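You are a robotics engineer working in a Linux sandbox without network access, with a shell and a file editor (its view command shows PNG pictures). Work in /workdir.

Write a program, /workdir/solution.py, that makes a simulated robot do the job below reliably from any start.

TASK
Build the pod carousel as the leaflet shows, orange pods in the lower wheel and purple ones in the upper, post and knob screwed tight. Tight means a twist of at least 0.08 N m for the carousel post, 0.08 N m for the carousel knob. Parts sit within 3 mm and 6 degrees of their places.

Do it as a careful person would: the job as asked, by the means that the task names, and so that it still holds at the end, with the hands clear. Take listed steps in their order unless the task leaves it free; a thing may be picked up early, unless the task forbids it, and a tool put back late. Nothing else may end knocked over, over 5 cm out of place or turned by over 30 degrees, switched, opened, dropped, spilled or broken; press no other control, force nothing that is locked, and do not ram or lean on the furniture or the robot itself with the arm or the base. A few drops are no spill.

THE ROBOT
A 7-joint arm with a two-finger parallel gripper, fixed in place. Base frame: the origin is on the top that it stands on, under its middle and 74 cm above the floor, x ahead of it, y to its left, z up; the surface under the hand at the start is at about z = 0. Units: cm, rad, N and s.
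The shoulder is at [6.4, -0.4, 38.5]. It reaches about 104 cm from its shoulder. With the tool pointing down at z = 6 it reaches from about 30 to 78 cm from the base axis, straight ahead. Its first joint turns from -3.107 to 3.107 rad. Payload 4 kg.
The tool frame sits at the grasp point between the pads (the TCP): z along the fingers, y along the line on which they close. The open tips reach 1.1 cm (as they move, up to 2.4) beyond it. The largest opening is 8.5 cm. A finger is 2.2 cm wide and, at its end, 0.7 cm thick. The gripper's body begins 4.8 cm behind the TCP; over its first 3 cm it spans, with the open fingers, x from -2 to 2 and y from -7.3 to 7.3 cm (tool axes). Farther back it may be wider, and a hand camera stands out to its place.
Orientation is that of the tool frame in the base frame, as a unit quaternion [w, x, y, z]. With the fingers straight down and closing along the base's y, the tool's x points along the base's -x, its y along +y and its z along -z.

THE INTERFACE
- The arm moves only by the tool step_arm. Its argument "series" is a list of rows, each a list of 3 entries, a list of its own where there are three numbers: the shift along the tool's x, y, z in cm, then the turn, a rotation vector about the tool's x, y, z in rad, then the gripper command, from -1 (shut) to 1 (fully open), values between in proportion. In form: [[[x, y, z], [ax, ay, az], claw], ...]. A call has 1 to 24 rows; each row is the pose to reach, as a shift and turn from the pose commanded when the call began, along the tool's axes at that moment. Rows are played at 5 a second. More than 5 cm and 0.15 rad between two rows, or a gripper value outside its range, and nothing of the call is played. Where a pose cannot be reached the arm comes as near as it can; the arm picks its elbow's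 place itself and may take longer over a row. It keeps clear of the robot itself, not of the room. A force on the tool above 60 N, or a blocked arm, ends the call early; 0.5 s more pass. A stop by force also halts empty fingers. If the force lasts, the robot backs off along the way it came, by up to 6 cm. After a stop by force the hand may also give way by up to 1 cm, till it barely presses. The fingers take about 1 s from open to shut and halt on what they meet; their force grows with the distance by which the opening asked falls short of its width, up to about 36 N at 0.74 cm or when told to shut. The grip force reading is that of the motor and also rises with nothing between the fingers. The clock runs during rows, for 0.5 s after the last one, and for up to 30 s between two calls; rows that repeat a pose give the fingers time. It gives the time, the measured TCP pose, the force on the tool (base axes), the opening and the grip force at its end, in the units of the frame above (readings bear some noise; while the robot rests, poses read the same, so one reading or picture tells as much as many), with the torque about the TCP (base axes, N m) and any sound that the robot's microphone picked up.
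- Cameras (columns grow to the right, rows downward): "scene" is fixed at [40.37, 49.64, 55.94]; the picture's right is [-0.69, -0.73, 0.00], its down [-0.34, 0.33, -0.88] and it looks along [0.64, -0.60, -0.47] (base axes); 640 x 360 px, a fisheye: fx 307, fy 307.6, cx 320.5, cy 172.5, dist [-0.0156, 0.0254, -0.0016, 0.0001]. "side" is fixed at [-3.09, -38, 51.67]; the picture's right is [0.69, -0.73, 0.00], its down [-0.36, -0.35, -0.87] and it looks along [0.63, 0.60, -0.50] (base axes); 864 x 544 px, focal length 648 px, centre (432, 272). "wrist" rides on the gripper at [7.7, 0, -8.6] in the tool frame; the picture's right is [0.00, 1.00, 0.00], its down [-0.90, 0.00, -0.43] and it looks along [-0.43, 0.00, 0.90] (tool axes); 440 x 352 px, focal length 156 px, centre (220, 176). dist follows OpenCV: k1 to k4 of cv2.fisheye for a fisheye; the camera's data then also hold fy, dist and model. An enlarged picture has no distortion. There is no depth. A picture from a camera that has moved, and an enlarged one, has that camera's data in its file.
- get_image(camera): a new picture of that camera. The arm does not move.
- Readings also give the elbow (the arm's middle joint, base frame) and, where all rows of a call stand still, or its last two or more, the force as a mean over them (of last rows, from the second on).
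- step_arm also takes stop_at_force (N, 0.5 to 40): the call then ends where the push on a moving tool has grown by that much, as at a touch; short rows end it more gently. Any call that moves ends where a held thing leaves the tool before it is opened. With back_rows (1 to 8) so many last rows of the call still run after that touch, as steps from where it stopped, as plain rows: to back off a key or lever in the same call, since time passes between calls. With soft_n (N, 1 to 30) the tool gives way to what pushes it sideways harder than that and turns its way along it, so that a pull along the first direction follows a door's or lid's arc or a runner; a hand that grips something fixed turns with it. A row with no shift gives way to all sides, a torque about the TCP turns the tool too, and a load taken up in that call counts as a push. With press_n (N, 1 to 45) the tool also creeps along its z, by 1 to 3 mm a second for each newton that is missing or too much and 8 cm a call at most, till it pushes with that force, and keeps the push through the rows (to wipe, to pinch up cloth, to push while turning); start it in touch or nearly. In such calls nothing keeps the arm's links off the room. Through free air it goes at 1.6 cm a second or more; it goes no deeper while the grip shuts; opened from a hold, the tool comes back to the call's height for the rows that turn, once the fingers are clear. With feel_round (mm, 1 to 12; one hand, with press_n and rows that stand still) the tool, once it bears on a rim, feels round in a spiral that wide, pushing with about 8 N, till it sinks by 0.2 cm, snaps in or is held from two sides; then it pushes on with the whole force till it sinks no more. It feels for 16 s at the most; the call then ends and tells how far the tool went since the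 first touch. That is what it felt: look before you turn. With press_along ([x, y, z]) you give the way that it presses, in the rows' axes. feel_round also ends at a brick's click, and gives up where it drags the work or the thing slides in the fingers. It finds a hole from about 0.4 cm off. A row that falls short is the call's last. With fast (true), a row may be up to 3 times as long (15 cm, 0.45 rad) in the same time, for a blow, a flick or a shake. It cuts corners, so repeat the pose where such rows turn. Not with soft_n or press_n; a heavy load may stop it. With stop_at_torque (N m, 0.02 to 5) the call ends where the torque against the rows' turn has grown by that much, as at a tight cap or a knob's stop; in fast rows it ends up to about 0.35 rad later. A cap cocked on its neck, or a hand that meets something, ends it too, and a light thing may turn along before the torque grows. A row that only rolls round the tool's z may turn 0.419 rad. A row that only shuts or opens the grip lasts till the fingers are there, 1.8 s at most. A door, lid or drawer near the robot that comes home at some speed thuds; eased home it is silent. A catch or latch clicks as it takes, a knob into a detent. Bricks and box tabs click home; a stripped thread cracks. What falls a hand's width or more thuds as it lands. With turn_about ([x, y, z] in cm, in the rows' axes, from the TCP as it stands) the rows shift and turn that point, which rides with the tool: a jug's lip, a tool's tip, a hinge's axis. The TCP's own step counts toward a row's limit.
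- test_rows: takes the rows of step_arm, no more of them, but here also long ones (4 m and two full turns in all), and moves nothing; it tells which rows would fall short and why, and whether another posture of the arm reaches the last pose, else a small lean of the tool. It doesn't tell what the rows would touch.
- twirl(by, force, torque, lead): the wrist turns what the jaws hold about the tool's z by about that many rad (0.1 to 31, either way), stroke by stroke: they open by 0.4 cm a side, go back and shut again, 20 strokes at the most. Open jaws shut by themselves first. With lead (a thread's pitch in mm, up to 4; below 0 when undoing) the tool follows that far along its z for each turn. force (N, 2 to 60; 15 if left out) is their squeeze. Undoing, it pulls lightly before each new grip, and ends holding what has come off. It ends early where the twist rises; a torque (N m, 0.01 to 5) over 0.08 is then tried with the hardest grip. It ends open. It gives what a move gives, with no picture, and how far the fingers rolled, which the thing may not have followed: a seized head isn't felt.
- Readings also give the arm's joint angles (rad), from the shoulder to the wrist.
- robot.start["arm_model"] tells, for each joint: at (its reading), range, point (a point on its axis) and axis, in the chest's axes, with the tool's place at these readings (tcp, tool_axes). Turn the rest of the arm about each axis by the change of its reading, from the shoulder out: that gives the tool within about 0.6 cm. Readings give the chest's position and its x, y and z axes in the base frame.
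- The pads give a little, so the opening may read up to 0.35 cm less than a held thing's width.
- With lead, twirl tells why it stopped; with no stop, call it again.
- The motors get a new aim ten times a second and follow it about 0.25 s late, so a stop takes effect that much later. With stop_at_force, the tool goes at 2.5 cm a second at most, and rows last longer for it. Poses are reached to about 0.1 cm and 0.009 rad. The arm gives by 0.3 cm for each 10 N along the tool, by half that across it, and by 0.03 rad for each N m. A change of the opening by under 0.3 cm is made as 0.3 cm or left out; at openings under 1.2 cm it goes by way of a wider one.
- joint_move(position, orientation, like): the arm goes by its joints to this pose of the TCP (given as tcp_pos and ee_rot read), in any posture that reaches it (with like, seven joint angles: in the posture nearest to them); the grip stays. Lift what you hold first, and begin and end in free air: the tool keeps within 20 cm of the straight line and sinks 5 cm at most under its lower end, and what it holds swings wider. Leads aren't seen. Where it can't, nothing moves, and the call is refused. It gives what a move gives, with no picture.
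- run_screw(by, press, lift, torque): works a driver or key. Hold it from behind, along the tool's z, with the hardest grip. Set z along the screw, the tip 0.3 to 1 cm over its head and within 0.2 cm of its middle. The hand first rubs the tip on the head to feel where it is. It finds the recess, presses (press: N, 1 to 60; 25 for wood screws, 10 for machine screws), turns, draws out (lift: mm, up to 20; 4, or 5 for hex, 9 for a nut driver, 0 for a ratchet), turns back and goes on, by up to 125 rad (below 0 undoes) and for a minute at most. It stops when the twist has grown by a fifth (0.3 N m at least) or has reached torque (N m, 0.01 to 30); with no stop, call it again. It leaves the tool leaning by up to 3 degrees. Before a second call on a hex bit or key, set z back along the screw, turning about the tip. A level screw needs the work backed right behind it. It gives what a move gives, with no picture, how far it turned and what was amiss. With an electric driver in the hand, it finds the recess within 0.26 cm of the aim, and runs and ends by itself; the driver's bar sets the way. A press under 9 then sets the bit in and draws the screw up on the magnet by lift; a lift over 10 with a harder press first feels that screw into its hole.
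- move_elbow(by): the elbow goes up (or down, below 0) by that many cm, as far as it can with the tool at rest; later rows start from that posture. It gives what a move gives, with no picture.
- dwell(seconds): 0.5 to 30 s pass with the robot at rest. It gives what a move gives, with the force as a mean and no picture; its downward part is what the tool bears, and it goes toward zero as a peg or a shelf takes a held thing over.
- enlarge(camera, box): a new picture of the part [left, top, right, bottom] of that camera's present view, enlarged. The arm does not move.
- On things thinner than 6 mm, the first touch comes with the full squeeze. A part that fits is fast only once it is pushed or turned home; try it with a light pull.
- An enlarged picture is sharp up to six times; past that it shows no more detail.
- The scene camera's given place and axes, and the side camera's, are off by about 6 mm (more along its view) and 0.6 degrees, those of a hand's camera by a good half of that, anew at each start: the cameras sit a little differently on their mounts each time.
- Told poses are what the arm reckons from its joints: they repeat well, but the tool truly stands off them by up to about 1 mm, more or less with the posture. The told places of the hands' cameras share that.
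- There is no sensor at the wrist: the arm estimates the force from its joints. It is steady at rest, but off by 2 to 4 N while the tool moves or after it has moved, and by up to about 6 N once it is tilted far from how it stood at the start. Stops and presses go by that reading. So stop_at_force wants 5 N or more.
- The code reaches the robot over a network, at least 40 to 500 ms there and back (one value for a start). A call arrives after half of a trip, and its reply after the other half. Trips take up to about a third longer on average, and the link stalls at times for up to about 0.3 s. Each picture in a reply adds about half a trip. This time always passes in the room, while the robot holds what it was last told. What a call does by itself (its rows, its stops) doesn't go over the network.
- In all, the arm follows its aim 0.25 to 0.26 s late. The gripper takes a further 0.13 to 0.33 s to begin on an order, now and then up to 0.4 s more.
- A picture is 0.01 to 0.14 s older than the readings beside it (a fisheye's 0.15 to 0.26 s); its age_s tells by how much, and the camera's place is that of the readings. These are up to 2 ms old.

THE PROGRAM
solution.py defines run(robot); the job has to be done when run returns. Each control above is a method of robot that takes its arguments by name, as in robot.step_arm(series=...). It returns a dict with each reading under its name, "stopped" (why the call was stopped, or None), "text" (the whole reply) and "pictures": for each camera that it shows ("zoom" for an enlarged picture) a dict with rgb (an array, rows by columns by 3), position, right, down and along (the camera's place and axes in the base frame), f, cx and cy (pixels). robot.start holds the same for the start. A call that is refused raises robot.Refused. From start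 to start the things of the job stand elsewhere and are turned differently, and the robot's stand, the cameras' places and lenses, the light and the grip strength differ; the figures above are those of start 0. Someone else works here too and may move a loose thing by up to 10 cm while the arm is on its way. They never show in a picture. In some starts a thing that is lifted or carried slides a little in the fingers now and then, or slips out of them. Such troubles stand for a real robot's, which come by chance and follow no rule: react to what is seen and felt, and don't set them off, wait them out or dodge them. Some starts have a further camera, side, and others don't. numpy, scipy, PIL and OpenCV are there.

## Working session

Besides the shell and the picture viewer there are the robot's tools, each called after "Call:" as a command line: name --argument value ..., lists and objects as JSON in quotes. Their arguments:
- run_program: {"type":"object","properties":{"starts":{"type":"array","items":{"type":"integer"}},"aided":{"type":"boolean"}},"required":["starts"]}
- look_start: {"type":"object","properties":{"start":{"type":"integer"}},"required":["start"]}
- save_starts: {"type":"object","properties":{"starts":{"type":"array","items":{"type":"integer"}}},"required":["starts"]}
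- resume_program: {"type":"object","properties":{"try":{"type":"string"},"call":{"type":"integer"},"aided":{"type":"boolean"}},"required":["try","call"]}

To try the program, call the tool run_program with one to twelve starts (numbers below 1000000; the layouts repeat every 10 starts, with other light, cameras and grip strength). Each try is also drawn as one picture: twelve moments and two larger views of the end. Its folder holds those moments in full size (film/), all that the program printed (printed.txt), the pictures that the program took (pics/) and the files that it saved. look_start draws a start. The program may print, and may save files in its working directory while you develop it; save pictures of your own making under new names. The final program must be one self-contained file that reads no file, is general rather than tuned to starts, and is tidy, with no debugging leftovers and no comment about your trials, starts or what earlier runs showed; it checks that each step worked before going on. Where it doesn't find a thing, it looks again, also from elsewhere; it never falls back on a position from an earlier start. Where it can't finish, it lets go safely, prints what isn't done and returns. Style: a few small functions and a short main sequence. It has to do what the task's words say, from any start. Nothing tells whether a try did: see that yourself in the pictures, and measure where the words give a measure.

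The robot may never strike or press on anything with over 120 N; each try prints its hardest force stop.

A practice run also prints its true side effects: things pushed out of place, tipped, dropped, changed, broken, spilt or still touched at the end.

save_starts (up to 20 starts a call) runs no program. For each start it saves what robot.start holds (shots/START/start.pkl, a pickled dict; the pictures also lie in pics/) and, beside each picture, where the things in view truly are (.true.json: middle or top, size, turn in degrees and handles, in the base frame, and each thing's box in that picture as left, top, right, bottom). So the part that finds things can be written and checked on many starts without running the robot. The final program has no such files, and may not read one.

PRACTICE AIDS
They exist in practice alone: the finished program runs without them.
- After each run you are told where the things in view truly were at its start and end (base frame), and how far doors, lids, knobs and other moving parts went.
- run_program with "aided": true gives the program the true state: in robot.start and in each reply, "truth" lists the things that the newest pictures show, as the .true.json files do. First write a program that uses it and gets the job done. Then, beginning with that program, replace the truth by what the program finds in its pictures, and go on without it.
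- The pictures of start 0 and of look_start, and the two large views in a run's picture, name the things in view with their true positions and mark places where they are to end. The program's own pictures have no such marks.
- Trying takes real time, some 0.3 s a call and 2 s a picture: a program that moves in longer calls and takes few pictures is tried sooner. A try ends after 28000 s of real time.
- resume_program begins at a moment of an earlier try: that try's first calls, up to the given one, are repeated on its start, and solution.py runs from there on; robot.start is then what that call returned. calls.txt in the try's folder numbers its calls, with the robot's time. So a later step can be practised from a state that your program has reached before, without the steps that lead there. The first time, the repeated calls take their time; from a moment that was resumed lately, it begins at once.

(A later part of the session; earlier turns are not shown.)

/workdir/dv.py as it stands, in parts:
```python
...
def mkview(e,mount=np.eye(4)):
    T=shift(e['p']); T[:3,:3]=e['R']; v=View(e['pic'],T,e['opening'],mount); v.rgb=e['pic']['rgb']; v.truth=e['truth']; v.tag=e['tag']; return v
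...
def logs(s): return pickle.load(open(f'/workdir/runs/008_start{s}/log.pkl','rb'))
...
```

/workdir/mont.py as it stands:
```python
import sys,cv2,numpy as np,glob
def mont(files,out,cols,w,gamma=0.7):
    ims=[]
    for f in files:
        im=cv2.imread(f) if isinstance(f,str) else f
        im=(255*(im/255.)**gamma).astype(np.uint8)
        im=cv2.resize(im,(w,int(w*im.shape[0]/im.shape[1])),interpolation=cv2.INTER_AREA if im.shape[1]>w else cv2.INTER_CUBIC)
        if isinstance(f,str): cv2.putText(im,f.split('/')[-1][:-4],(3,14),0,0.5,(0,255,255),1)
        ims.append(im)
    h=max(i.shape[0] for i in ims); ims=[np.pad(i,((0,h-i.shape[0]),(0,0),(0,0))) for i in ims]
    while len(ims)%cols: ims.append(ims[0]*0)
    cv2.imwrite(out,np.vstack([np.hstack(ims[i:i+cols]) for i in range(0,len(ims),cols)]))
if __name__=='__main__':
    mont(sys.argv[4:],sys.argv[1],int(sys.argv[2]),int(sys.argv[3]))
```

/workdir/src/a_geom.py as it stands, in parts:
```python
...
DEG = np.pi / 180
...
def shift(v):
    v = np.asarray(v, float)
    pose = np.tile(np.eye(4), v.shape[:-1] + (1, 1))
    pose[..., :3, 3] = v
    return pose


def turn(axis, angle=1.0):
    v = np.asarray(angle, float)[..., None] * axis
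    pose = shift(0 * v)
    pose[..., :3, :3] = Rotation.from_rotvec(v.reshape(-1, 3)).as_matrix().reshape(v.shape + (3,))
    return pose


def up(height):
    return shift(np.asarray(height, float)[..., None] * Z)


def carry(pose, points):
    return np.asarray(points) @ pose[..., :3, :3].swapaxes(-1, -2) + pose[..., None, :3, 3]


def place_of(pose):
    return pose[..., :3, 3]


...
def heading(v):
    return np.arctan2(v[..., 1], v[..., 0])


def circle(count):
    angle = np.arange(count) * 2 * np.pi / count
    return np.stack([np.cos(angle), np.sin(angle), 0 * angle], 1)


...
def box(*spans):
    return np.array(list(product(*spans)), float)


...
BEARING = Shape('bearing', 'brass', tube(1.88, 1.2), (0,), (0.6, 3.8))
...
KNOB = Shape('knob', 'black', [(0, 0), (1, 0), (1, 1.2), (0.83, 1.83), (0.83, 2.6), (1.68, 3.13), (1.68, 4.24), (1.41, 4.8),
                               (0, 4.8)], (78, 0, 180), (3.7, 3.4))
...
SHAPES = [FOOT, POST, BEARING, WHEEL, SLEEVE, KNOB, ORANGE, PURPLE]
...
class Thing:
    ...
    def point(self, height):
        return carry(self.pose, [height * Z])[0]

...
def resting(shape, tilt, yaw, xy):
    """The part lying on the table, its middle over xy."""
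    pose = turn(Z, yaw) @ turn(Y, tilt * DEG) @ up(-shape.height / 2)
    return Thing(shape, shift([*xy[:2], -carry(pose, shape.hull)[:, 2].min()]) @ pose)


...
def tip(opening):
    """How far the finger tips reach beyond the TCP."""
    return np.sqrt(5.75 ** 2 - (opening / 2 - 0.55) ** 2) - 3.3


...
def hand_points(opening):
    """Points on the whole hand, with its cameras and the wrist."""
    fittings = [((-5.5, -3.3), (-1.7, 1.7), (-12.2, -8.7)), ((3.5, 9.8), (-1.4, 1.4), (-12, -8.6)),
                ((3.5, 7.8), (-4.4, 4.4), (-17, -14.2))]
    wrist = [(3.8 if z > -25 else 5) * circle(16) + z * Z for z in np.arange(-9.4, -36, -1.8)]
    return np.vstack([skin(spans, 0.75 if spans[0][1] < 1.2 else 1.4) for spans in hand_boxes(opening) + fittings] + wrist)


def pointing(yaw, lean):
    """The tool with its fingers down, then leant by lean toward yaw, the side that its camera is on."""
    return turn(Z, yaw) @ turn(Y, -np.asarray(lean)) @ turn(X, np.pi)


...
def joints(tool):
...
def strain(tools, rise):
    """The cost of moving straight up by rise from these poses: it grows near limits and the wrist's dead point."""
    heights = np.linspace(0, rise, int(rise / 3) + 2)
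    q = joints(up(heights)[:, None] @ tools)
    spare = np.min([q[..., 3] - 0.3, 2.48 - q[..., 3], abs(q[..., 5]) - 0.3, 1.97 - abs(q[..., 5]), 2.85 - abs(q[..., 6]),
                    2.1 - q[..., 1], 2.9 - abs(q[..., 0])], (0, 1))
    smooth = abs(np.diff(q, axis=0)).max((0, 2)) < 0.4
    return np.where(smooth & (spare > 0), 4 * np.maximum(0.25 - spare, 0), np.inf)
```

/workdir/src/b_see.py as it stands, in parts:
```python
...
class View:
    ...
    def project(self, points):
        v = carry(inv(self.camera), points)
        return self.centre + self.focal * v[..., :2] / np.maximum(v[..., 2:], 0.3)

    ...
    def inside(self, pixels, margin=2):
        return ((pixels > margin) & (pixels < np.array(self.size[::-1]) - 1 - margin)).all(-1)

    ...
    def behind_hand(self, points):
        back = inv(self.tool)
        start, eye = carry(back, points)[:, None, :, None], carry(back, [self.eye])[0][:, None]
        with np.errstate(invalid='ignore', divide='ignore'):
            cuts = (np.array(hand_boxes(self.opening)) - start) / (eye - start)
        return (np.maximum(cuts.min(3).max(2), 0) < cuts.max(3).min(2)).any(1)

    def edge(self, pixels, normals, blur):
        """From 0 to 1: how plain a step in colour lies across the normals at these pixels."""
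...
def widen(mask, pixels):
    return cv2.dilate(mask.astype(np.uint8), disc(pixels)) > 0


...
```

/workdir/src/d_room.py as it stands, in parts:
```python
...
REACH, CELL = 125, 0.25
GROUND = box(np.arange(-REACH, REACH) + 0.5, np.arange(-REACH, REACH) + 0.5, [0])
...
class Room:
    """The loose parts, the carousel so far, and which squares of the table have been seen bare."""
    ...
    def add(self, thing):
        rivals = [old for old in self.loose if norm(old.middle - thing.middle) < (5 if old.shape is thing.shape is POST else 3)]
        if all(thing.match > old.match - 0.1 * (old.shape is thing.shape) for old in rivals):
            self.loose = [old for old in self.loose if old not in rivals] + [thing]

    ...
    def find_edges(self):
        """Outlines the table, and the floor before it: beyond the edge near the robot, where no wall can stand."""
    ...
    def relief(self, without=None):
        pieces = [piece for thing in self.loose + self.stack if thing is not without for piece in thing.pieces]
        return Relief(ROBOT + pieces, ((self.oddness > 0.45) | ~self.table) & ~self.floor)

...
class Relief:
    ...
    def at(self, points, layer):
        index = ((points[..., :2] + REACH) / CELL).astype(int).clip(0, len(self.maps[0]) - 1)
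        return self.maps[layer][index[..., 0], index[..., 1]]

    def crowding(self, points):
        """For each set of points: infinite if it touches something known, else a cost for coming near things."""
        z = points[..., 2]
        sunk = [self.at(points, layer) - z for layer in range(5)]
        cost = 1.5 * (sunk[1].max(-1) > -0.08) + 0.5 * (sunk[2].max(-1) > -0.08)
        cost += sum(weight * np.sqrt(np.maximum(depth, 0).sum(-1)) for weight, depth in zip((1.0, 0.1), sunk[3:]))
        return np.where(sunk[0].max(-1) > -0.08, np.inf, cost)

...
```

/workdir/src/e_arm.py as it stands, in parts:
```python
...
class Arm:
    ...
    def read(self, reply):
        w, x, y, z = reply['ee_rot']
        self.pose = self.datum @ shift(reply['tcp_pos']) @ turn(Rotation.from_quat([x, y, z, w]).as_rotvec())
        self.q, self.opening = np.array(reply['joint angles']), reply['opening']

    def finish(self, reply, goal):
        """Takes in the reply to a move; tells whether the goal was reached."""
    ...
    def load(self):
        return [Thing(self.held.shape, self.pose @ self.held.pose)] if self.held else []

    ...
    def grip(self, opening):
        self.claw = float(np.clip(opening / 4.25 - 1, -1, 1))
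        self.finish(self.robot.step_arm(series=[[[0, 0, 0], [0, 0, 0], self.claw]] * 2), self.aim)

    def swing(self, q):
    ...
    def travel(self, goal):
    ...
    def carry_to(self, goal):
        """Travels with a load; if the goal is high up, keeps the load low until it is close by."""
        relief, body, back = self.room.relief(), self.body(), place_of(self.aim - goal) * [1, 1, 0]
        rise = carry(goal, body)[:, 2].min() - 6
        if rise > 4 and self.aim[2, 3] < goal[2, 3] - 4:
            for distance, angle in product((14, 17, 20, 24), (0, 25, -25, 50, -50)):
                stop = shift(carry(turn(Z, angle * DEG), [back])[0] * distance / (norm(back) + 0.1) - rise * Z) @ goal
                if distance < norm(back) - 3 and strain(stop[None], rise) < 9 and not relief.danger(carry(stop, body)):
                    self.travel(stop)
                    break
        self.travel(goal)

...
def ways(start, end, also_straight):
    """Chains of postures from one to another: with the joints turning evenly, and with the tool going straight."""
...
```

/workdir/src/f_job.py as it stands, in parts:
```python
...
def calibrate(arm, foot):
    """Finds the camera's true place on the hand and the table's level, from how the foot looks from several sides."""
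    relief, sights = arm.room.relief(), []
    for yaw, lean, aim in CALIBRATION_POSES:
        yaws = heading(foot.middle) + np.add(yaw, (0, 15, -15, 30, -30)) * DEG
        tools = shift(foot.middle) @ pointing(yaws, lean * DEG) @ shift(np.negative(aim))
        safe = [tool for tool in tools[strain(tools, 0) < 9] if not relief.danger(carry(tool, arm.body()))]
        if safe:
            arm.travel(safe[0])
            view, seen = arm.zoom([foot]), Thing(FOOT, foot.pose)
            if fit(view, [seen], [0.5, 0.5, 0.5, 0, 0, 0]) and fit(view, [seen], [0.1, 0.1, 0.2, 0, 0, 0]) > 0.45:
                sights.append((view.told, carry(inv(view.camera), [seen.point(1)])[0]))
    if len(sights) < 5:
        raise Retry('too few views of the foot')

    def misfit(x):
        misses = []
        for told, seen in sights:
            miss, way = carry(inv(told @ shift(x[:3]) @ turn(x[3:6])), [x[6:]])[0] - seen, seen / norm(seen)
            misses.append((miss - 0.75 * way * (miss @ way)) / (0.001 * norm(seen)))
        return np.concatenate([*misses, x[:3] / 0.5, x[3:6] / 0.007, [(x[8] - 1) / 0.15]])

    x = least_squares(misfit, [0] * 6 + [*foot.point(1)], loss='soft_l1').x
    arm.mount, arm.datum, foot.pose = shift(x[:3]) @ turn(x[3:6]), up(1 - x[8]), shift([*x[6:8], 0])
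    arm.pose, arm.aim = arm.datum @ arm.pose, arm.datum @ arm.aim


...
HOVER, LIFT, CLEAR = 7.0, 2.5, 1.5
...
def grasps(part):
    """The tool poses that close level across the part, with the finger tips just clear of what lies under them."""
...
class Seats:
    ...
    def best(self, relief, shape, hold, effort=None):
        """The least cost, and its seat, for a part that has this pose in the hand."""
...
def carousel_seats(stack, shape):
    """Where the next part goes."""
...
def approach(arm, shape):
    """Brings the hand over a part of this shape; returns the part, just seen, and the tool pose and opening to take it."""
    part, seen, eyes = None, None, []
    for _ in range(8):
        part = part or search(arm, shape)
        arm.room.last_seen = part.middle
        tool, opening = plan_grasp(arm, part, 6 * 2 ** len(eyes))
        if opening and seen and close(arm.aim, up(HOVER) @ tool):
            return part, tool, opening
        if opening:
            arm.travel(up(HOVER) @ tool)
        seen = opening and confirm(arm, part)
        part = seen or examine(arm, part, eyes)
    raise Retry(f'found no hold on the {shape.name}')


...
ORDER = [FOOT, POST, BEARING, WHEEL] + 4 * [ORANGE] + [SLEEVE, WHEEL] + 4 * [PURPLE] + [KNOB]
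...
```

```bash
cd /workdir; python - <<'E'
import re
def sub(f,a,b,n=1):
    s=open(f).read(); assert s.count(a)>=1,(f,a); open(f,'w').write(s.replace(a,b,n))
sub('src/a_geom.py','''    spare = np.min([q[..., 3] - 0.3, 2.48 - q[..., 3], abs(q[..., 5]) - 0.3, 1.97 - abs(q[..., 5]), 2.85 - abs(q[..., 6]),
                    2.1 - q[..., 1], 2.9 - abs(q[..., 0])], (0, 1))
    smooth = abs(np.diff(q, axis=0)).max((0, 2)) < 0.4
    return np.where(smooth & (spare > 0), 4 * np.maximum(0.25 - spare, 0), np.inf)
''','''    spare = np.min([q[..., 3] - 0.3, 2.48 - q[..., 3], abs(q[..., 5]) - 0.3, 1.97 - abs(q[..., 5]), 2.1 - q[..., 1],
                    2.9 - abs(q[..., 0])], (0, 1))
    twist = np.interp(abs(q[..., 6]).max(0), [2.6, 2.85, np.pi], [0, 1, 5])
    smooth = abs(np.diff(q, axis=0)).max((0, 2)) < 0.4
    return np.where(smooth & (spare > 0), 4 * np.maximum(0.25 - spare, 0) + twist, np.inf)
''')
sub('src/e_arm.py',"strain(stop[None], rise) < 9","strain(stop[None], rise) < 2")
sub('src/f_job.py',"strain(tools, 0) < 9","strain(tools, 0) < 2")
sub('src/e_arm.py','''        self.claw = float(np.clip(opening / 4.25 - 1, -1, 1))
        self.finish(self.robot.step_arm(series=[[[0, 0, 0], [0, 0, 0], self.claw]] * 2), self.aim)
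''','''        claw, self.claw = self.claw, float(np.clip(opening / 4.25 - 1, -1, 1))
        if claw != self.claw:
            self.finish(self.robot.step_arm(series=[[[0, 0, 0], [0, 0, 0], self.claw]] * 2), self.aim)
''')
sub('src/f_job.py','''        if opening:
            arm.travel(up(HOVER) @ tool)
''','''        if opening:
            arm.travel(up(HOVER) @ tool)
            arm.grip(opening)
''')
E
export OMP_NUM_THREADS=1; python tmp/t11.py 21 22 24 25 26 27 29
```

```text
21 3 po* r42 l30 1.5/1.4|po r43 l0 1.3/-0.0|be r81 l30 0.7/0.7|wh r51 l-30 1.0/1.0|or r92 l40 0.9/0.4|or r75 l10 0.5/0.0|or r63 l0 0.5/0.0|or r54 l10 0.5/0.0|sl r27 l-30 1.0/1.0|wh r68 l20 1.3/0.6|pu r50 l20 0.6/0.1|pu r33 l-20 0.8/0.3|pu r29 l-20 1.1/0.3|pu r27 l-30 1.4/0.9|kn* r67 l-20 2.3/0.8|kn r63 l0 0.5/-0.0
22 3 po* r35 l-40 10.9/1.6|po r49 l0 0.6/-0.0|be r87 l30 0.7/0.7|wh r53 l-30 1.1/1.0|or r96 l40 1.7/0.4|or r80 l20 0.6/0.1|or r69 l0 1.2/0.0|or r65 l0 0.5/0.0|sl r41 l-30 1.0/1.0|wh r74 l30 0.7/0.7|pu r54 l30 1.4/0.2|pu r46 l-10 0.6/0.1|pu r38 l-20 0.8/0.3|pu r28 l-30 1.7/0.5|kn* r56 l0 2.0/1.2|kn r58 l0 0.5/-0.0
24 2 po* r28 l-40 1.2/1.0|po r49 l0 0.6/0.9|be r33 l-40 1.2/0.7|wh r43 l-30 1.0/1.0|or r44 l-10 0.6/0.1|or r32 l-20 0.8/0.3|or r22 l-40 1.2/1.0|or r21 l-30 1.9/1.0|sl r73 l-10 0.6/0.6|wh r57 l-20 0.8/0.8|pu r75 l10 0.5/0.0|pu r54 l10 0.5/0.0|pu r47 l-10 0.6/0.1|pu r42 l-20 0.8/0.3|kn* r28 l-30 2.5/0.9|kn r56 l0 0.6/0.0
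25 3 po** r23 l-20 1.5/1.6|po* r43 l-10 2.4/2.4|po r53 l0 0.5/0.0|be r86 l40 0.9/0.4|wh r49 l-30 1.0/1.0|or r85 l30 0.8/0.2|or r71 l10 0.5/0.0|or r63 l0 0.5/0.0|or r47 l-10 0.6/0.1|sl r38 l30 1.0/0.7|wh r68 l20 0.6/0.6|pu r48 l0 0.5/0.0|pu r35 l-20 0.8/0.3|pu r32 l-20 0.8/0.3|pu r26 l-30 1.4/0.5|kn** r87 l30 1.2/0.7|kn* r60 l-10 0.7/1.0|kn r60 l0 0.5/0.0
26 3 po* r31 l-30 2.0/1.4|po r52 l0 0.5/-0.0|be r89 l50 119.8/0.6|wh r51 l-30 1.0/1.0|or r91 l30 2.2/0.2|or r79 l10 0.5/0.0|or r66 l0 0.5/0.0|or r62 l-10 0.6/0.1|sl r32 l-30 1.0/1.0|wh r68 l20 0.6/0.6|pu r43 l-20 0.8/0.3|pu r38 l-20 0.8/0.3|pu r36 l-20 0.8/0.3|pu r32 l-20 1.1/0.3|kn* r51 l30 1.2/0.9|kn r52 l0 0.8/-0.0
27 3 po* r60 l-30 1.0/0.9|po r60 l0 0.5/-0.0|be r86 l30 0.7/0.7|wh r51 l-30 1.0/1.0|or r86 l40 2.4/0.4|or r78 l10 0.5/0.0|or r76 l10 0.5/0.0|or r63 l0 0.5/0.0|sl r46 l30 0.9/0.7|wh r67 l30 0.7/0.7|pu r42 l-20 0.8/0.3|pu r38 l-20 0.8/0.3|pu r29 l-30 1.0/0.5|pu r18 l-40 2.7/0.8|kn** r51 l60 3.7/0.9|kn* r62 l0 0.5/1.2|kn r62 l0 0.5/-0.0
[27.014 -9.89   1.512] [('knob', array([27.014, -9.89 ,  1.512]))]
[inf inf inf inf inf inf inf inf inf inf inf inf inf inf inf inf inf inf inf inf inf inf inf inf inf inf inf inf]
29 3 po** r24 l-30 1.4/2.0|po* r44 l-30 1.0/1.0|po r54 l0 0.5/0.6|be r27 l-40 1.2/0.7|wh r62 l-40 1.2/1.2|or r45 l10 0.5/0.0|or r38 l-30 1.2/0.5|or r22 l-40 1.2/1.2|or r16 l-40 1.5/1.2|sl r52 l-30 1.0/1.0|wh r40 l-20 0.8/0.8|pu r78 l40 10.5/0.4|pu r74 l10 0.5/0.0|pu r61 l10 0.5/0.0|pu r52 l-10 0.6/0.1|knob NOGRASP
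```

```bash
cd /workdir; cat > sub.py <<'E'
def sub(f,a,b,n=1):
    f='/workdir/src/'+[x for x in __import__('os').listdir('/workdir/src') if x.startswith(f)][0]
    s=open(f).read(); assert s.count(a)>=1,(f,a); open(f,'w').write(s.replace(a,b,n))
E
python - <<'E'
from sub import sub
sub('a',"abs(np.diff(q, axis=0)).max((0, 2)) < 0.4","abs(np.diff(np.unwrap(q, axis=0), axis=0)).max((0, 2)) < 0.4")
sub('e',"""            for way in ways(self.q if start is self.aim else joints(start), joints(end), bool(self.held)):
""","""            posture = self.q if start is self.aim else np.unwrap([self.q, joints(start)], axis=0)[1]
            for way in ways(posture, joints(end), bool(self.held)):
""")
E
export OMP_NUM_THREADS=1; python tmp/t11.py 29; ls shots; python - <<'E'
import json,glob
for s in range(10):
    T={}
    for f in glob.glob(f'shots/{s}/pics/*.true.json')+glob.glob(f'shots/{s}/*.true.json'):
        d=json.load(open(f)); d=d if isinstance(d,list) else d.get('things',d)
        for t in d: T[(t['name'],tuple(t['centre']))]=t
    print(s,len(T),' '.join('%s(%d,%d)'%(n.split()[-1][:3] if 'pod' not in n[-3:] else n[0],c[0],c[1]) for n,c in sorted(T)))
E
```

```text
[27.014 -9.89   1.512] [('knob', array([27.014, -9.89 ,  1.512]))]
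[inf inf inf inf inf inf inf inf inf inf inf inf inf inf inf inf inf inf inf inf inf inf inf inf inf inf inf inf]
29 3 po** r24 l-30 1.4/2.0|po* r44 l-30 1.0/1.0|po r54 l0 0.5/0.6|be r27 l-40 1.2/0.7|wh r62 l-40 1.2/1.2|or r45 l10 0.5/0.0|or r38 l-30 1.2/0.5|or r22 l-40 1.2/1.2|or r16 l-40 1.5/1.2|sl r52 l-30 1.0/1.0|wh r40 l-20 0.8/0.8|pu r78 l40 10.5/0.4|pu r74 l10 0.5/0.0|pu r61 l10 0.5/0.0|pu r52 l-10 0.6/0.1|knob NOGRASP
0
1
10
11
12
13
14
15
16
17
18
19
2
3
4
5
6
7
8
9
0 15 bea(62,43) foo(52,17) kno(61,27) pos(35,19) e(25,25) e(30,-9) e(35,1) e(48,-12) h(50,35) h(67,37) h(74,50) h(86,36) whe(58,2) whe(74,18) sle(55,-16)
1 16 bea(78,23) foo(51,12) kno(60,29) lea(72,-10) pos(36,21) e(22,19) e(26,-20) e(27,3) e(44,-23) h(47,42) h(47,26) h(62,42) h(80,44) whe(50,-5) whe(67,11) sle(26,-8)
2 16 bea(74,46) foo(52,22) kno(45,34) lea(76,0) pos(34,-7) e(26,11) e(30,22) e(36,29) e(52,-16) h(51,39) h(59,34) h(63,50) h(86,43) whe(53,4) whe(70,21) sle(37,16)
3 15 bea(49,49) foo(52,20) kno(61,43) pos(38,13) e(24,15) e(25,2) e(29,24) e(35,-17) h(38,29) h(72,37) h(80,35) h(90,27) whe(44,-1) whe(67,18) sle(33,-10)
4 16 bea(12,30) foo(39,-3) kno(28,4) pos(24,-14) e(36,-22) e(44,-16) e(46,-28) e(65,-38) h(15,16) h(21,0) h(22,24) h(32,31) whe(41,14) whe(58,-2) sle(70,-21) nut(71,-41)
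5 16 bea(38,-78) foo(16,-51) kno(28,-83) lea(-10,-73) pos(-6,-22) e(-22,-43) e(-11,-30) e(7,-34) e(12,-23) h(25,-40) h(33,-54) h(42,-57) h(46,-71) whe(-3,-49) whe(11,-67) sle(-14,-36)
6 15 bea(89,12) foo(52,11) kno(43,27) pos(31,-1) e(27,-17) e(34,17) e(34,-11) e(38,-19) h(48,45) h(56,25) h(63,47) h(86,30) whe(50,-5) whe(67,11) sle(30,11)
7 16 bea(77,40) foo(52,10) kno(46,22) lea(72,-12) pos(45,39) e(16,6) e(28,-4) e(34,-16) e(37,20) h(57,27) h(61,46) h(72,29) h(85,16) whe(50,-5) whe(67,11) sle(42,-19)
8 16 bea(62,41) foo(48,18) kno(54,31) lea(71,-5) pos(28,6) e(23,24) e(31,-1) e(34,-8) e(41,33) h(34,16) h(70,34) h(80,32) h(90,28) whe(50,2) whe(69,22) sle(19,10)
9 16 bea(17,21) foo(42,-6) kno(27,-9) lea(64,20) pos(24,0) e(45,-27) e(51,-33) e(64,-36) e(79,-3) h(17,1) h(20,9) h(29,34) h(34,-17) whe(37,15) whe(62,-8) sle(50,-16)
```

```bash
cd /workdir; export OMP_NUM_THREADS=1; cat > tmp/t18.py <<'E'
exec(open('dv.py').read())
RM=pickle.load(open('tmp/rooms.pkl','rb')); BY={s.name:s for s in SHAPES}
th=[Thing(BY[n],p,m) for n,p,m in RM[29][0]]; r=Room(th[:1],None); r.loose=[t for t in th if t.shape is KNOB]; r.oddness=RM[29][1]; r.find_edges()
k=r.loose[0]; T=grasps(k)
for sh in ORDER[1:-1]: r.stack.append(Thing(sh,carousel_seats(r.stack,sh).poses[0]))
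rel=r.relief()
for t,s,c in zip(T,strain(T,HOVER),rel.crowding(carry(T,hand_points(5.0)))): 
    if np.isfinite(s):
        P=carry(t,hand_points(5.0)); d=rel.at(P,0)-P[:,2]
        print(round(np.degrees(np.arctan2(t[2,0],-t[2,2]))),joints(t).round(1),s.round(1),c.round(1),P[d.argmax()],d.max())
E
python tmp/t18.py
```

```text
20 [-0.5  0.9  0.   2.2 -0.2  0.3 -3.1] 5.8 inf [34.341 -7.301  9.601] 6.418762692092681
30 [-0.6  1.   0.   2.1 -0.2  0.6  3.1] 4.7 inf [34.386 -7.344  6.521] 9.499118363320784
40 [-0.6  1.1  0.   1.9 -0.1  0.8  3.1] 4.5 inf [34.359 -7.318  4.657] 11.363108934182693
50 [-0.6  1.2  0.   1.7 -0.1  1.1  3.1] 4.5 inf [34.67  -7.608  3.764] 12.25628037539253
60 [-0.6  1.3  0.   1.5 -0.1  1.3  3.1] 4.5 inf [34.862 -7.787  2.81 ] 13.209647495435247
70 [-0.6  1.5  0.   1.4 -0.1  1.5  3.1] 4.4 inf [34.931 -7.851  1.826] 14.19424271679539
-60 [-0.6  1.3  0.   1.5 -0.1  1.3 -0. ] 0.0 inf [34.862 -7.787  2.81 ] 13.209647495435247
-50 [-0.6  1.2  0.   1.7 -0.1  1.1 -0. ] 0.0 inf [34.67  -7.608  3.764] 12.25628037539253
-40 [-0.6  1.1  0.   1.9 -0.1  0.8 -0. ] 0.0 inf [34.359 -7.318  4.657] 11.363108934182694
-30 [-0.6  1.   0.   2.1 -0.2  0.6 -0. ] 0.0 inf [34.386 -7.344  6.521] 9.499118363320784
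-20 [-0.5  0.9  0.   2.2 -0.2  0.3  0. ] 1.0 inf [34.341 -7.301  9.601] 6.418762692092681
```

```bash
cd /workdir; cat tmp/t12.py | head -30; ls shots/6/pics shots/16/pics; python - <<'E'
import json,glob
for f in glob.glob('shots/*6/pics/*.true.json'):
    d=json.load(open(f)); d=d if isinstance(d,list) else d.get('things',d)
    print(f,[ {k:t[k] for k in ('centre','size','yaw')} for t in d if 'leaf' in t['name']])
E
python - <<'E'
import cv2,glob
from mont import mont
mont([cv2.imread(f) for f in sorted(glob.glob('/workdir/shots/6/pics/*.png')) if 'wrist' not in f],'/workdir/tmp/a.png',2,800)
E
```

```text
exec(open('dv.py').read())
RM=pickle.load(open('tmp/rooms.pkl','rb')); ims=[]; BY={s.name:s for s in SHAPES}
for s in RM:
    th=[Thing(BY[n],p,m) for n,p,m in RM[s][0]]; r=Room(th[:1],None); r.loose=th[1:]; r.oddness=RM[s][1]; r.find_edges()
    rel=r.relief(); h=np.maximum(rel.at(GROUND,0),rel.at(GROUND,3)).reshape(250,250)
    im=cv2.applyColorMap((np.sqrt(h/70)*255).astype(np.uint8),cv2.COLORMAP_JET); im[r.floor.reshape(250,250)]//=2
    im=cv2.resize(im,None,fx=3,fy=3,interpolation=cv2.INTER_NEAREST)
    cv2.putText(im,str(s),(5,30),0,1,(0,255,255),2); ims.append(im)
mont(ims,'tmp/a.png',4,400,1)
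shots/16/pics:
000_scene.json
000_scene.png
000_scene.true.json
000_side.json
000_side.png
000_side.true.json
000_wrist.json
000_wrist.png
000_wrist.true.json

shots/6/pics:
000_scene.json
000_scene.png
000_scene.true.json
000_side.json
000_side.png
000_side.true.json
000_wrist.json
000_wrist.png
000_wrist.true.json
shots/6/pics/000_wrist.true.json []
shots/6/pics/000_side.true.json []
shots/6/pics/000_scene.true.json []
shots/16/pics/000_wrist.true.json [{'centre': [73.6, -9.6, 13.3], 'size': [42.0, 19.3, 26.5], 'yaw': -136.0}]
shots/16/pics/000_side.true.json [{'centre': [73.6, -9.6, 13.3], 'size': [42.0, 19.3, 26.5], 'yaw': -136.0}]
shots/16/pics/000_scene.true.json [{'centre': [73.6, -9.6, 13.3], 'size': [42.0, 19.3, 26.5], 'yaw': -136.0}]
```

View /workdir/tmp/a.png

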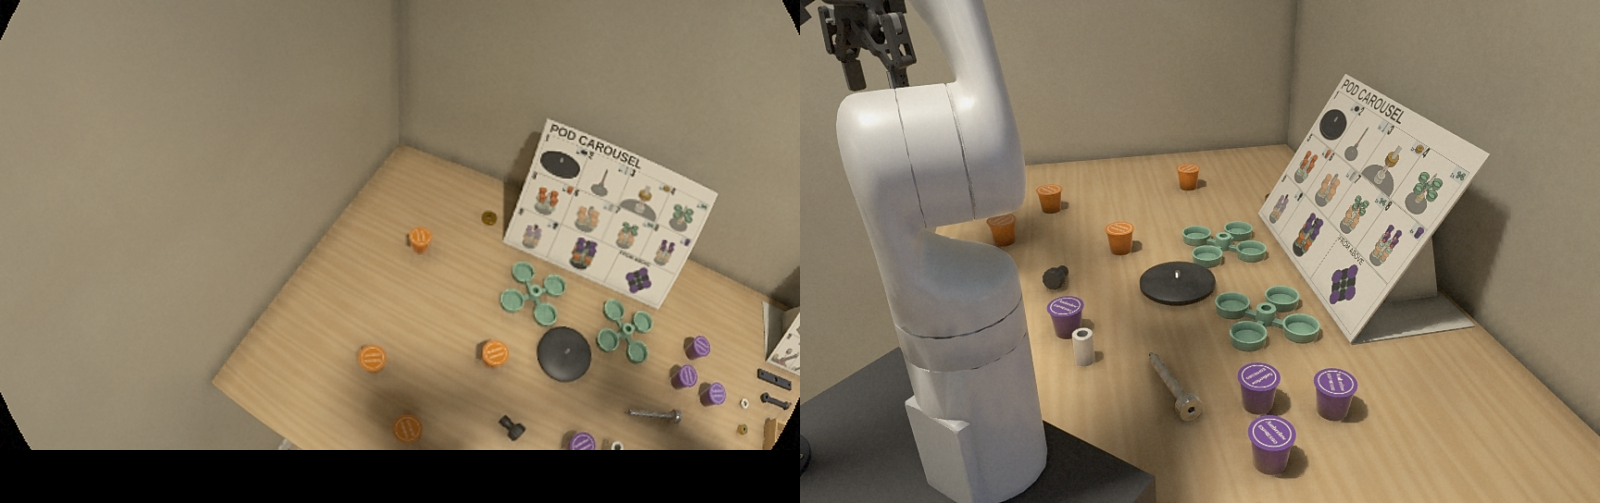

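```bash
cd /workdir; export OMP_NUM_THREADS=1; python - <<'E'
import json,glob
S=set()
for f in sorted(glob.glob('shots/*/pics/*.true.json')):
    d=json.load(open(f)); d=d if isinstance(d,list) else d.get('things',d)
    for t in d:
        if t['name'] not in ('carousel foot','carousel post','brass bearing','pod wheel','spacer sleeve','carousel knob','hazelnut coffee pod','espresso coffee pod'): S.add((int(f.split('/')[1])%10,t['name'],tuple(t['centre']),tuple(t['size']),t['yaw']))
for s in sorted(S): print(s)
E
cat > tmp/t19.py <<'E'
exec(open('dv.py').read())
L=shift([73.6,-9.6,0])@turn(Z,-136*DEG)
b=resting(BEARING,0,0,(89.3,12.2))
import json
for t in json.load(open('shots/6/pics/000_scene.true.json')):
    if 'bear' in t['name']: b=resting(BEARING,0,0,t['centre']); print(t)
def clear(P):
    p=carry(inv(L),P); d=p[:,1]+9.65   # depth from the front?
    out=np.maximum(abs(p[:,0])-21,0); slope=np.maximum(p[:,2]*0.5-d*0.866,0)
    return np.hypot(out,slope).min()
print(carry(inv(L),[b.middle]))
yaw,lean=box(np.arange(0,360,5)*DEG,np.arange(-70,71,5)*DEG).T
T=shift(b.point(.6))@pointing(yaw,lean)@up(1.1-tip(3.8)); low=carry(T,box((-1.1,1.1),[0],[tip(3.8)]))[...,2].min(1); T=up(np.maximum(0,.2-low))@T
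s=strain(T,HOVER); s0=strain(T,0)
R=[]
for t,y,l,c,c0 in zip(T,yaw,lean,s,s0):
    if np.isfinite(c0):
        P=carry(t,hand_points(4.7)); 
        if P[:,2].min()>0.08: R.append((round(clear(P),2),round(y/DEG),round(l/DEG),round(c,1),round(c0,1)))
print(sorted(R)[::-1][:25])
E
python tmp/t19.py
```

```text
(1, 'carousel leaflet', (72.5, -10.3, 13.3), (42.0, 19.3, 26.5), -135.0)
(2, 'carousel leaflet', (76.1, 0.3, 13.3), (42.0, 19.3, 26.5), -135.0)
(3, 'carousel leaflet', (73.4, -4.3, 13.3), (42.0, 19.3, 26.5), -135.0)
(4, 'carousel leaflet', (63.9, 20.0, 13.3), (42.0, 19.3, 26.5), -44.0)
(4, 'thumb nut', (71.4, -41.7, 0.7), (2.4, 2.4, 1.4), 135.0)
(5, 'carousel leaflet', (-10.3, -73.5, 13.3), (42.0, 19.3, 26.5), 135.0)
(6, 'carousel leaflet', (73.6, -9.6, 13.3), (42.0, 19.3, 26.5), -136.0)
(6, 'nylon bush', (20.1, -27.2, 0.5), (2.4, 2.4, 0.9), -135.0)
(7, 'carousel leaflet', (72.3, -12.1, 13.3), (42.0, 19.3, 26.5), -134.0)
(8, 'carousel leaflet', (71.2, -5.8, 13.3), (42.0, 19.3, 26.5), -134.0)
(9, 'carousel leaflet', (64.6, 20.2, 13.3), (42.0, 19.3, 26.5), -45.0)Traceback (most recent call last):
  File "/workdir/tmp/t19.py", line 6, in <module>
    if 'bear' in t['name']: b=resting(BEARING,0,0,t['centre']); print(t)
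                 ~^^^^^^^^
TypeError: string indices must be integers, not 'str'
```

```bash
cd /workdir; export OMP_NUM_THREADS=1; sed -i "s/for t in json.load(open('shots\/6\/pics\/000_scene.true.json')):/for t in json.load(open('shots\/6\/pics\/000_scene.true.json'))['things']:/" tmp/t19.py; python tmp/t19.py
```

```text
{'name': 'brass bearing', 'centre': [89.4, 12.0, 0.6], 'size': [3.8, 3.8, 1.2], 'yaw': 97.0, 'tilt': 0, 'foot_top_z': [0.0, 1.2], 'box': [385, 168, 398, 181]}
[[-26.37   -4.562   0.6  ]]
[(np.float64(0.0), 355, 65, np.float64(0.0), np.float64(0.0)), (np.float64(0.0), 355, 60, np.float64(0.1), np.float64(0.0)), (np.float64(0.0), 355, 55, np.float64(0.7), np.float64(0.5)), (np.float64(0.0), 355, 50, np.float64(inf), np.float64(1.0)), (np.float64(0.0), 355, 35, np.float64(0.7), np.float64(0.7)), (np.float64(0.0), 355, 30, np.float64(0.0), np.float64(0.0)), (np.float64(0.0), 355, 25, np.float64(0.3), np.float64(0.3)), (np.float64(0.0), 350, 65, np.float64(0.0), np.float64(0.0)), (np.float64(0.0), 350, 60, np.float64(0.0), np.float64(0.0)), (np.float64(0.0), 350, 55, np.float64(0.5), np.float64(0.4)), (np.float64(0.0), 350, 50, np.float64(0.8), np.float64(0.8)), (np.float64(0.0), 350, 45, np.float64(1.0), np.float64(1.0)), (np.float64(0.0), 350, 40, np.float64(0.9), np.float64(0.9)), (np.float64(0.0), 350, 35, np.float64(0.4), np.float64(0.4)), (np.float64(0.0), 350, 30, np.float64(0.0), np.float64(0.0)), (np.float64(0.0), 350, 25, np.float64(0.5), np.float64(0.5)), (np.float64(0.0), 345, 65, np.float64(0.0), np.float64(0.0)), (np.float64(0.0), 345, 60, np.float64(0.0), np.float64(0.0)), (np.float64(0.0), 345, 55, np.float64(0.3), np.float64(0.2)), (np.float64(0.0), 345, 50, np.float64(inf), np.float64(0.5)), (np.float64(0.0), 345, 45, np.float64(0.7), np.float64(0.7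)), (np.float64(0.0), 345, 40, np.float64(0.5), np.float64(0.5)), (np.float64(0.0), 345, 35, np.float64(0.1), np.float64(0.1)), (np.float64(0.0), 345, 30, np.float64(0.0), np.float64(0.0)), (np.float64(0.0), 345, 25, np.float64(0.8), np.float64(0.8))]
```

```bash
cd /workdir; export OMP_NUM_THREADS=1; cat > tmp/t19.py <<'E'
exec(open('dv.py').read())
L=shift([73.6,-9.6,0])@turn(Z,-136*DEG)
b=resting(BEARING,0,0,(89.4,12.0))
def clear(P):
    p=carry(inv(L),P); d=p[:,1]+9.65
    a,s=abs(p[:,0])-21,p[:,2]*0.5-d*0.866
    c=np.where((a>0)&(s>0),np.hypot(a,s),np.maximum(a,s)); return c.min(),c.argmin()
for roll in (0,6,12):
  yaw,lean=box(np.arange(0,360,5)*DEG,np.arange(-75,76,5)*DEG).T
  R=[]
  for sg in (1,-1):
    T=shift(b.point(.6))@turn(Z,yaw)@turn(X,sg*roll*DEG)@pointing(0*yaw,lean)@up(1.1-tip(3.8)); low=carry(T,box((-1.1,1.1),[-2.6,2.6],[tip(3.8)]))[...,2].min(1); T=up(np.maximum(0,.2-low))@T
    s=strain(T,3); s0=strain(T,0)
    for t,y,l,c,c0 in zip(T,yaw,lean,s,s0):
        if np.isfinite(c0):
            H=hand_points(4.7); P=carry(t,H); d,k=clear(P)
            if P[:,2].min()>0.08: R.append((float(round(d,2)),round(y/DEG),round(l/DEG),float(round(c,1)),H[k].round(1).tolist()))
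  print(roll,*sorted(R)[::-1][:8],sep='\n')
E
python tmp/t19.py; grep -a -n "60\|force" runs/009_start21/trace.txt | grep -a -i "stop\|above\|block" | cut -c1-250 | head
```

```text
0
(-0.47, 320, 55, 0.5, [-1.4, 5.6, -2.3])
(-0.47, 320, 55, 0.5, [-1.4, 5.6, -2.3])
(-0.52, 320, 50, 0.6, [1.9, 6.9, -2.8])
(-0.52, 320, 50, 0.6, [1.9, 6.9, -2.8])
(-0.52, 140, -50, 0.6, [-1.9, -6.9, -2.8])
(-0.52, 140, -50, 0.6, [-1.9, -6.9, -2.8])
(-0.54, 320, 65, 0.7, [-1.4, 5.6, -2.3])
(-0.54, 320, 65, 0.7, [-1.4, 5.6, -2.3])
6
(-0.43, 315, 60, 0.9, [1.4, 5.6, -1.2])
(-0.45, 315, 55, 0.7, [1.4, 5.6, -2.3])
(-0.52, 325, 50, 0.6, [-1.4, 5.6, -1.2])
(-0.52, 145, -50, 0.6, [1.4, -5.6, -1.2])
(-0.53, 315, 50, 0.6, [1.4, 5.6, -2.3])
(-0.53, 315, 45, 0.6, [1.4, 5.6, -2.3])
(-0.53, 135, -45, 0.6, [-1.4, -5.6, -2.3])
(-0.53, 135, -50, 0.6, [-1.4, -5.6, -2.3])
12
(0.03, 45, 20, 0.6, [-1.9, 3.7, -9.3])
(-0.23, 220, -20, 0.5, [1.9, -6.9, -9.0])
(-0.23, 40, 20, 0.5, [-1.9, 6.9, -9.0])
(-0.42, 50, 20, 0.7, [-5.5, 1.7, -8.7])
(-0.49, 325, 60, 0.9, [-1.4, 5.6, -1.2])
(-0.49, 310, 55, 0.8, [1.4, 5.6, -1.2])
(-0.51, 330, 50, 0.5, [-1.4, 5.6, -1.2])
(-0.51, 150, -50, 0.5, [1.4, -5.6, -1.2])
45:54 135   . step_ stop_at_force=6 p [36.19 21.41  2.81] F [ 1.  -0.1  2.4] o 3.03 g 0.0 
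91:88 200    . step_ stop_at_force=6 p [32.44 29.68  3.92] F [1.1 0.4 0.8] o 1.41 g 45.0 
186:147 347   . step_ stop_at_force=6 p [33.85 29.11  2.62] F [-0.9  0.5  1.6] o 2.29 g 0.0 
276:290 582    . joint  p [ 71.93 -18.77  35.28] F [-0.4 -1.4  0.7] o 0.0 g 35.9 the force on the tool passed its limit at 60 N (the readings are from after the stop); the commanded pose is now the measured one
353:421 801    . joint  p [ 70.22 -20.65  36.58] F [ 0.7 -1.4  1.9] o 0.0 g 35.3 the force on the tool passed its limit at 60 N (the readings are from after the stop); the commanded pose is now the measured one
388:461 875   . step_  p [ 32.17 -50.44  14.23] F [-0.5  3.   3.6] o 7.77 g 1.0 stopped in row 10: the force on the tool passed its limit at 60 N (the readings are from after the stop); the commanded pose is now the measured one
```

```bash
cd /workdir; export OMP_NUM_THREADS=1; cat > tmp/t20.py <<'E'
exec(open('dv.py').read())
L=logs(26); print([(e['tag'],e['pic']['rgb'].shape[:2],round(e['pic']['f'])) for e in L][:60])
E
python tmp/t20.py; grep -l rooms.pkl tmp/*.py; cat $(grep -l "open('tmp/rooms.pkl','wb')" tmp/*.py)
```

```text
[('first', (352, 440), 156), ('L', (352, 440), 312), ('R', (352, 440), 312), ('L', (352, 440), 312), ('R', (352, 440), 312), ('L', (352, 440), 312), ('R', (352, 440), 312), ('L', (352, 440), 312), ('R', (352, 440), 312), ('L', (352, 440), 312), ('R', (352, 440), 312), ('foot', (352, 440), 935), ('foot', (352, 440), 527), ('foot', (352, 440), 741), ('foot', (352, 440), 526), ('foot', (352, 440), 554), ('wide post', (352, 440), 156), ('post', (352, 440), 562), ('wide knob', (352, 440), 156), ('knob', (352, 440), 935), ('wide bearing', (352, 440), 156), ('bearing', (352, 440), 935), ('wide sleeve', (352, 440), 156), ('sleeve', (352, 440), 935), ('wide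 wheel', (352, 440), 156), ('wheel', (352, 440), 477)]
tmp/t10.py
tmp/t11.py
tmp/t12.py
tmp/t17.py
tmp/t18.py
exec(open('dv.py').read())
M=pickle.load(open('tmp/mounts.pkl','rb')); ims=[]; RM={}
T=shift([45,10,12])@pointing(1.,.7); print(joints(T),np.abs(tool_at(joints(T))-T).max(),len(hand_points(5.)))
T=shift([80,10,12])@pointing(.3,1.); print(joints(T),np.abs(tool_at(joints(T))-T).max())
for s in STARTS:
    V=[mkview(e,M[s][0]) for e in logs(s)]; t0=time.time(); r=Room()
    r.wood=np.median([np.median(v.image.reshape(-1,3),0) for v in V[1:11]],0)[1:]
    r.stack=[resting(FOOT,0,0,[t for t in V[12].truth if 'foot' in t['name']][0]['centre'])]
    for v in V[1:11]: r.see(v)
    print(s,round(time.time()-t0),{sh.name:sum(t.shape is sh for t in r.loose) for sh in SHAPES[1:]})
    R=r.relief(); im=np.dstack([R.maps[3]*7,np.minimum(R.maps[0]*50,255),cv2.resize(r.clearings().reshape(250,250),(1000,1000))*15]).clip(0,255).astype(np.uint8)
    c=((r.stack[0].middle[:2]+125)*4).astype(int); ims.append(np.pad(im,((300,300),(300,300),(0,0)))[c[0]+50:c[0]+550,c[1]+50:c[1]+550][::-1,::-1].copy())
    RM[s]=([(t.shape.name,t.pose,t.match) for t in r.stack+r.loose],r.oddness)

mont(ims,'tmp/m.png',4,450,1); pickle.dump(RM,open('tmp/rooms.pkl','wb'))
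```

```bash
cd /workdir; export OMP_NUM_THREADS=1; cat > tmp/t20.py <<'E'
exec(open('dv.py').read())
from scipy.ndimage import map_coordinates
RM=pickle.load(open('tmp/rooms.pkl','rb')); BY={s.name:s for s in SHAPES}
TR={21:(72.5,-10.3,-135),22:(76.1,.3,-135),24:(63.9,20,-44),25:(-10.3,-73.5,135),26:(73.6,-9.6,-136),27:(72.3,-12.1,-134),29:(64.6,20.2,-45)}
def score(odd,poses):
    def mean(xs,ys):
        p=carry(poses,box(xs,ys,[0]))[...,:2]+REACH-0.5
        return map_coordinates(odd,np.moveaxis(p,-1,0),order=1,cval=1).mean(-1)
    xs=np.linspace(-20,20,9)
    return np.min([mean(xs,[0.8,2.5])-mean(xs,[-0.8,-2.5])]+[mean([s*20.2,s*18.5],[0.8,1.6])-mean([s*22.3,s*24],[0,1]) for s in(-1,1)],0)
ims=[]
for s in RM:
    t0=time.time(); odd=RM[s][1].reshape(250,250); foot=RM[s][0][0][2-1][:3,3]
    m=(odd>0.45); edge=(widen(m,1)&widen(~m,1)).ravel()&(norm(GROUND-foot,axis=1)<70)
    P=(shift(GROUND[edge])[:,None]@turn(Z,np.arange(0,360,3)*DEG)).reshape(-1,4,4)
    sc=score(odd,P); T=shift([*TR[s][:2],0])@turn(Z,TR[s][2]*DEG); out=[]
    for n in range(3):
        k=sc.argmax(); best=P[k]
        F=best@shift(box(np.linspace(-1,1,9),np.linspace(-1,1,9),[0]))[:,None]@turn(Z,np.linspace(-2,2,9)*DEG); F=F.reshape(-1,4,4); f=score(odd,F); b=F[np.argsort(-f)[:20]].mean(0)
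        d=inv(T)@b; out.append('%.2f/%.2f %s %.1f'%(sc[k],f.max(),d[:2,3].round(1),heading(d[:3,0])/DEG)); sc[norm(place_of(P-best),axis=1)<25]=0
    print(s,len(P),round(time.time()-t0,1),out)
    ims.append(cv2.resize(cv2.cvtColor((odd*255).astype(np.uint8),cv2.COLOR_GRAY2BGR)[int(foot[0])+55:int(foot[0])+195,max(0,int(foot[1])+55):int(foot[1])+195],(420,420),interpolation=cv2.INTER_NEAREST))
mont(ims,'tmp/a.png',4,420,1)
E
python tmp/t20.py
```

```text
21 232440 0.8 ['0.58/0.63 [-0.3 -9.3] -0.3', '0.58/0.63 [ 57.8 -12.7] -91.5', '0.39/0.41 [-54.2 -61.8] 139.9']
22 209400 0.6 ['0.72/0.77 [-0.1 -9.3] -0.0', '0.54/0.57 [ 56.7 -20.2] -81.7', '0.43/0.46 [ 37.8 -70.5] -129.8']
24 248880 0.7 ['0.69/0.70 [-0.7 -9.5] -0.1', '0.69/0.73 [55.  -8.9] -42.4', '0.47/0.47 [-34.3 -51.9] 134.9']
25 250800 0.8 ['0.77/0.89 [ 56. -14.] -97.9', '0.57/0.58 [-0.5 -9.2] -1.8', '0.37/0.39 [ 28.3 -86.5] -167.8']
26 286800 0.8 ['0.64/0.69 [-0.5 -9.3] -0.8', '0.46/0.59 [ 59.5 -11.8] -90.1', '0.36/0.36 [24.9  4. ] 43.4']
27 250560 0.7 ['0.70/0.73 [ 0.1 -9.4] 0.0', '0.40/0.43 [56.  -0.1] -97.0', '0.35/0.39 [  5.1 -91.8] -147.5']
29 231240 0.7 ['0.73/0.77 [-0.9 -9.4] -0.1', '0.54/0.55 [-33.7 -54.3] 140.2', '0.49/0.54 [-56.2 -20.6] 97.6']
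```

View /workdir/tmp/a.png

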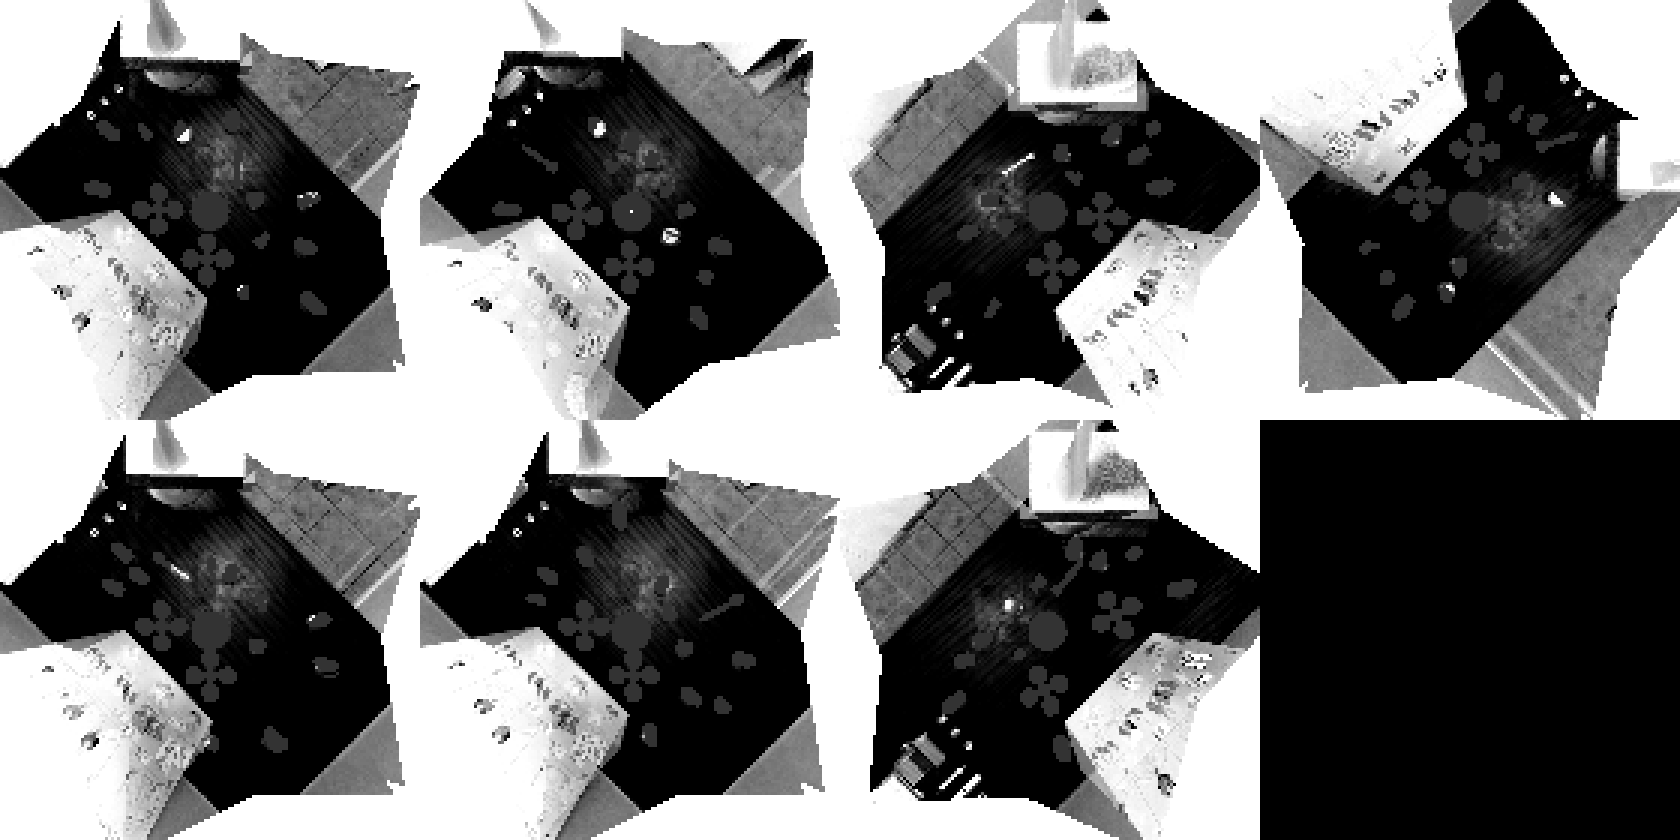

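```bash
cd /workdir; export OMP_NUM_THREADS=1; cat > tmp/t21.py <<'E'
exec(open('dv.py').read())
from scipy.optimize import minimize
M=pickle.load(open('tmp/mounts.pkl','rb'))
TR={21:(72.5,-10.3,-135),22:(76.1,.3,-135),24:(63.9,20,-44),25:(-10.3,-73.5,135),26:(73.6,-9.6,-136),27:(72.3,-12.1,-134),29:(64.6,20.2,-45)}
def outline(w,z0,sl):
    C=np.array([(-w,20*np.cos(sl),z0+20*np.sin(sl)),(-w,0,z0),(w,0,z0),(w,20*np.cos(sl),z0+20*np.sin(sl))])
    P=np.linspace(C[:-1],C[1:],41)[1:-1]; return P.reshape(-1,3),np.broadcast_to(C[1:]-C[:-1],P.shape).reshape(-1,3)
def score(V,pose,P,T,blur):
    s=[]
    for v in V:
        p=carry(pose,P); u=v.project(p); ok=v.inside(u)&~v.behind_hand(p)
        if ok.sum()>3:
            w=(v.project(carry(pose,P+.001*T))-u)[ok]; s.append(v.edge(u[ok][None],w[:,::-1]*[1,-1]/norm(w,axis=1,keepdims=True),blur)[0])
    return np.concatenate(s).mean()
ims=[]
for s in TR:
    V=[mkview(e,M[s][0]) for e in logs(s)[1:11]]; T0=shift([*TR[s][:2],0])@turn(Z,TR[s][2]*DEG)
    x=np.array([0,-9.4,0,21,.3,60.])
    for blur in(4.,2.,1.):
        r=minimize(lambda x:-score(V,T0@shift([x[0],x[1],0])@turn(Z,x[2]*DEG),*outline(x[3],x[4],x[5]*DEG),blur),x,method='Nelder-Mead',options=dict(initial_simplex=x+np.vstack([np.zeros(6),np.diag([.3,.3,.5,.2,.2,2])*blur/2]),maxfev=300)); x=r.x
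    print(s,x.round(2),round(r.fun,2))
    if s==26:
        P,_=outline(x[3],x[4],x[5]*DEG); p=carry(T0@shift([x[0],x[1],0])@turn(Z,x[2]*DEG),P)
        for v in V:
            u=v.project(p)
            if v.inside(u).sum()>20:
                im=v.rgb[:,:,::-1].copy()
                for a in u[v.inside(u)]: cv2.circle(im,tuple(a.round().astype(int).tolist()),1,(0,0,255),-1)
                ims.append(im)
mont(ims,'tmp/a.png',3,440)
E
python tmp/t21.py
```

```text
21 [ 0.07 -9.51 -0.35 21.12  0.37 60.04] -0.61
22 [ 0.1  -9.73 -0.04 21.08  0.45 59.97] -0.6
24 [-0.25 -9.96 -0.02 20.98  0.59 59.59] -0.61
25 [ 0.14 -9.5  -0.32 21.2   0.24 60.05] -0.6
26 [ 0.14 -9.75 -0.02 20.93  0.62 59.81] -0.62
27 [-0.03 -9.57 -0.56 21.14  0.14 60.15] -0.61
29 [-0.38 -9.87  0.12 21.    0.53 59.52] -0.62
```

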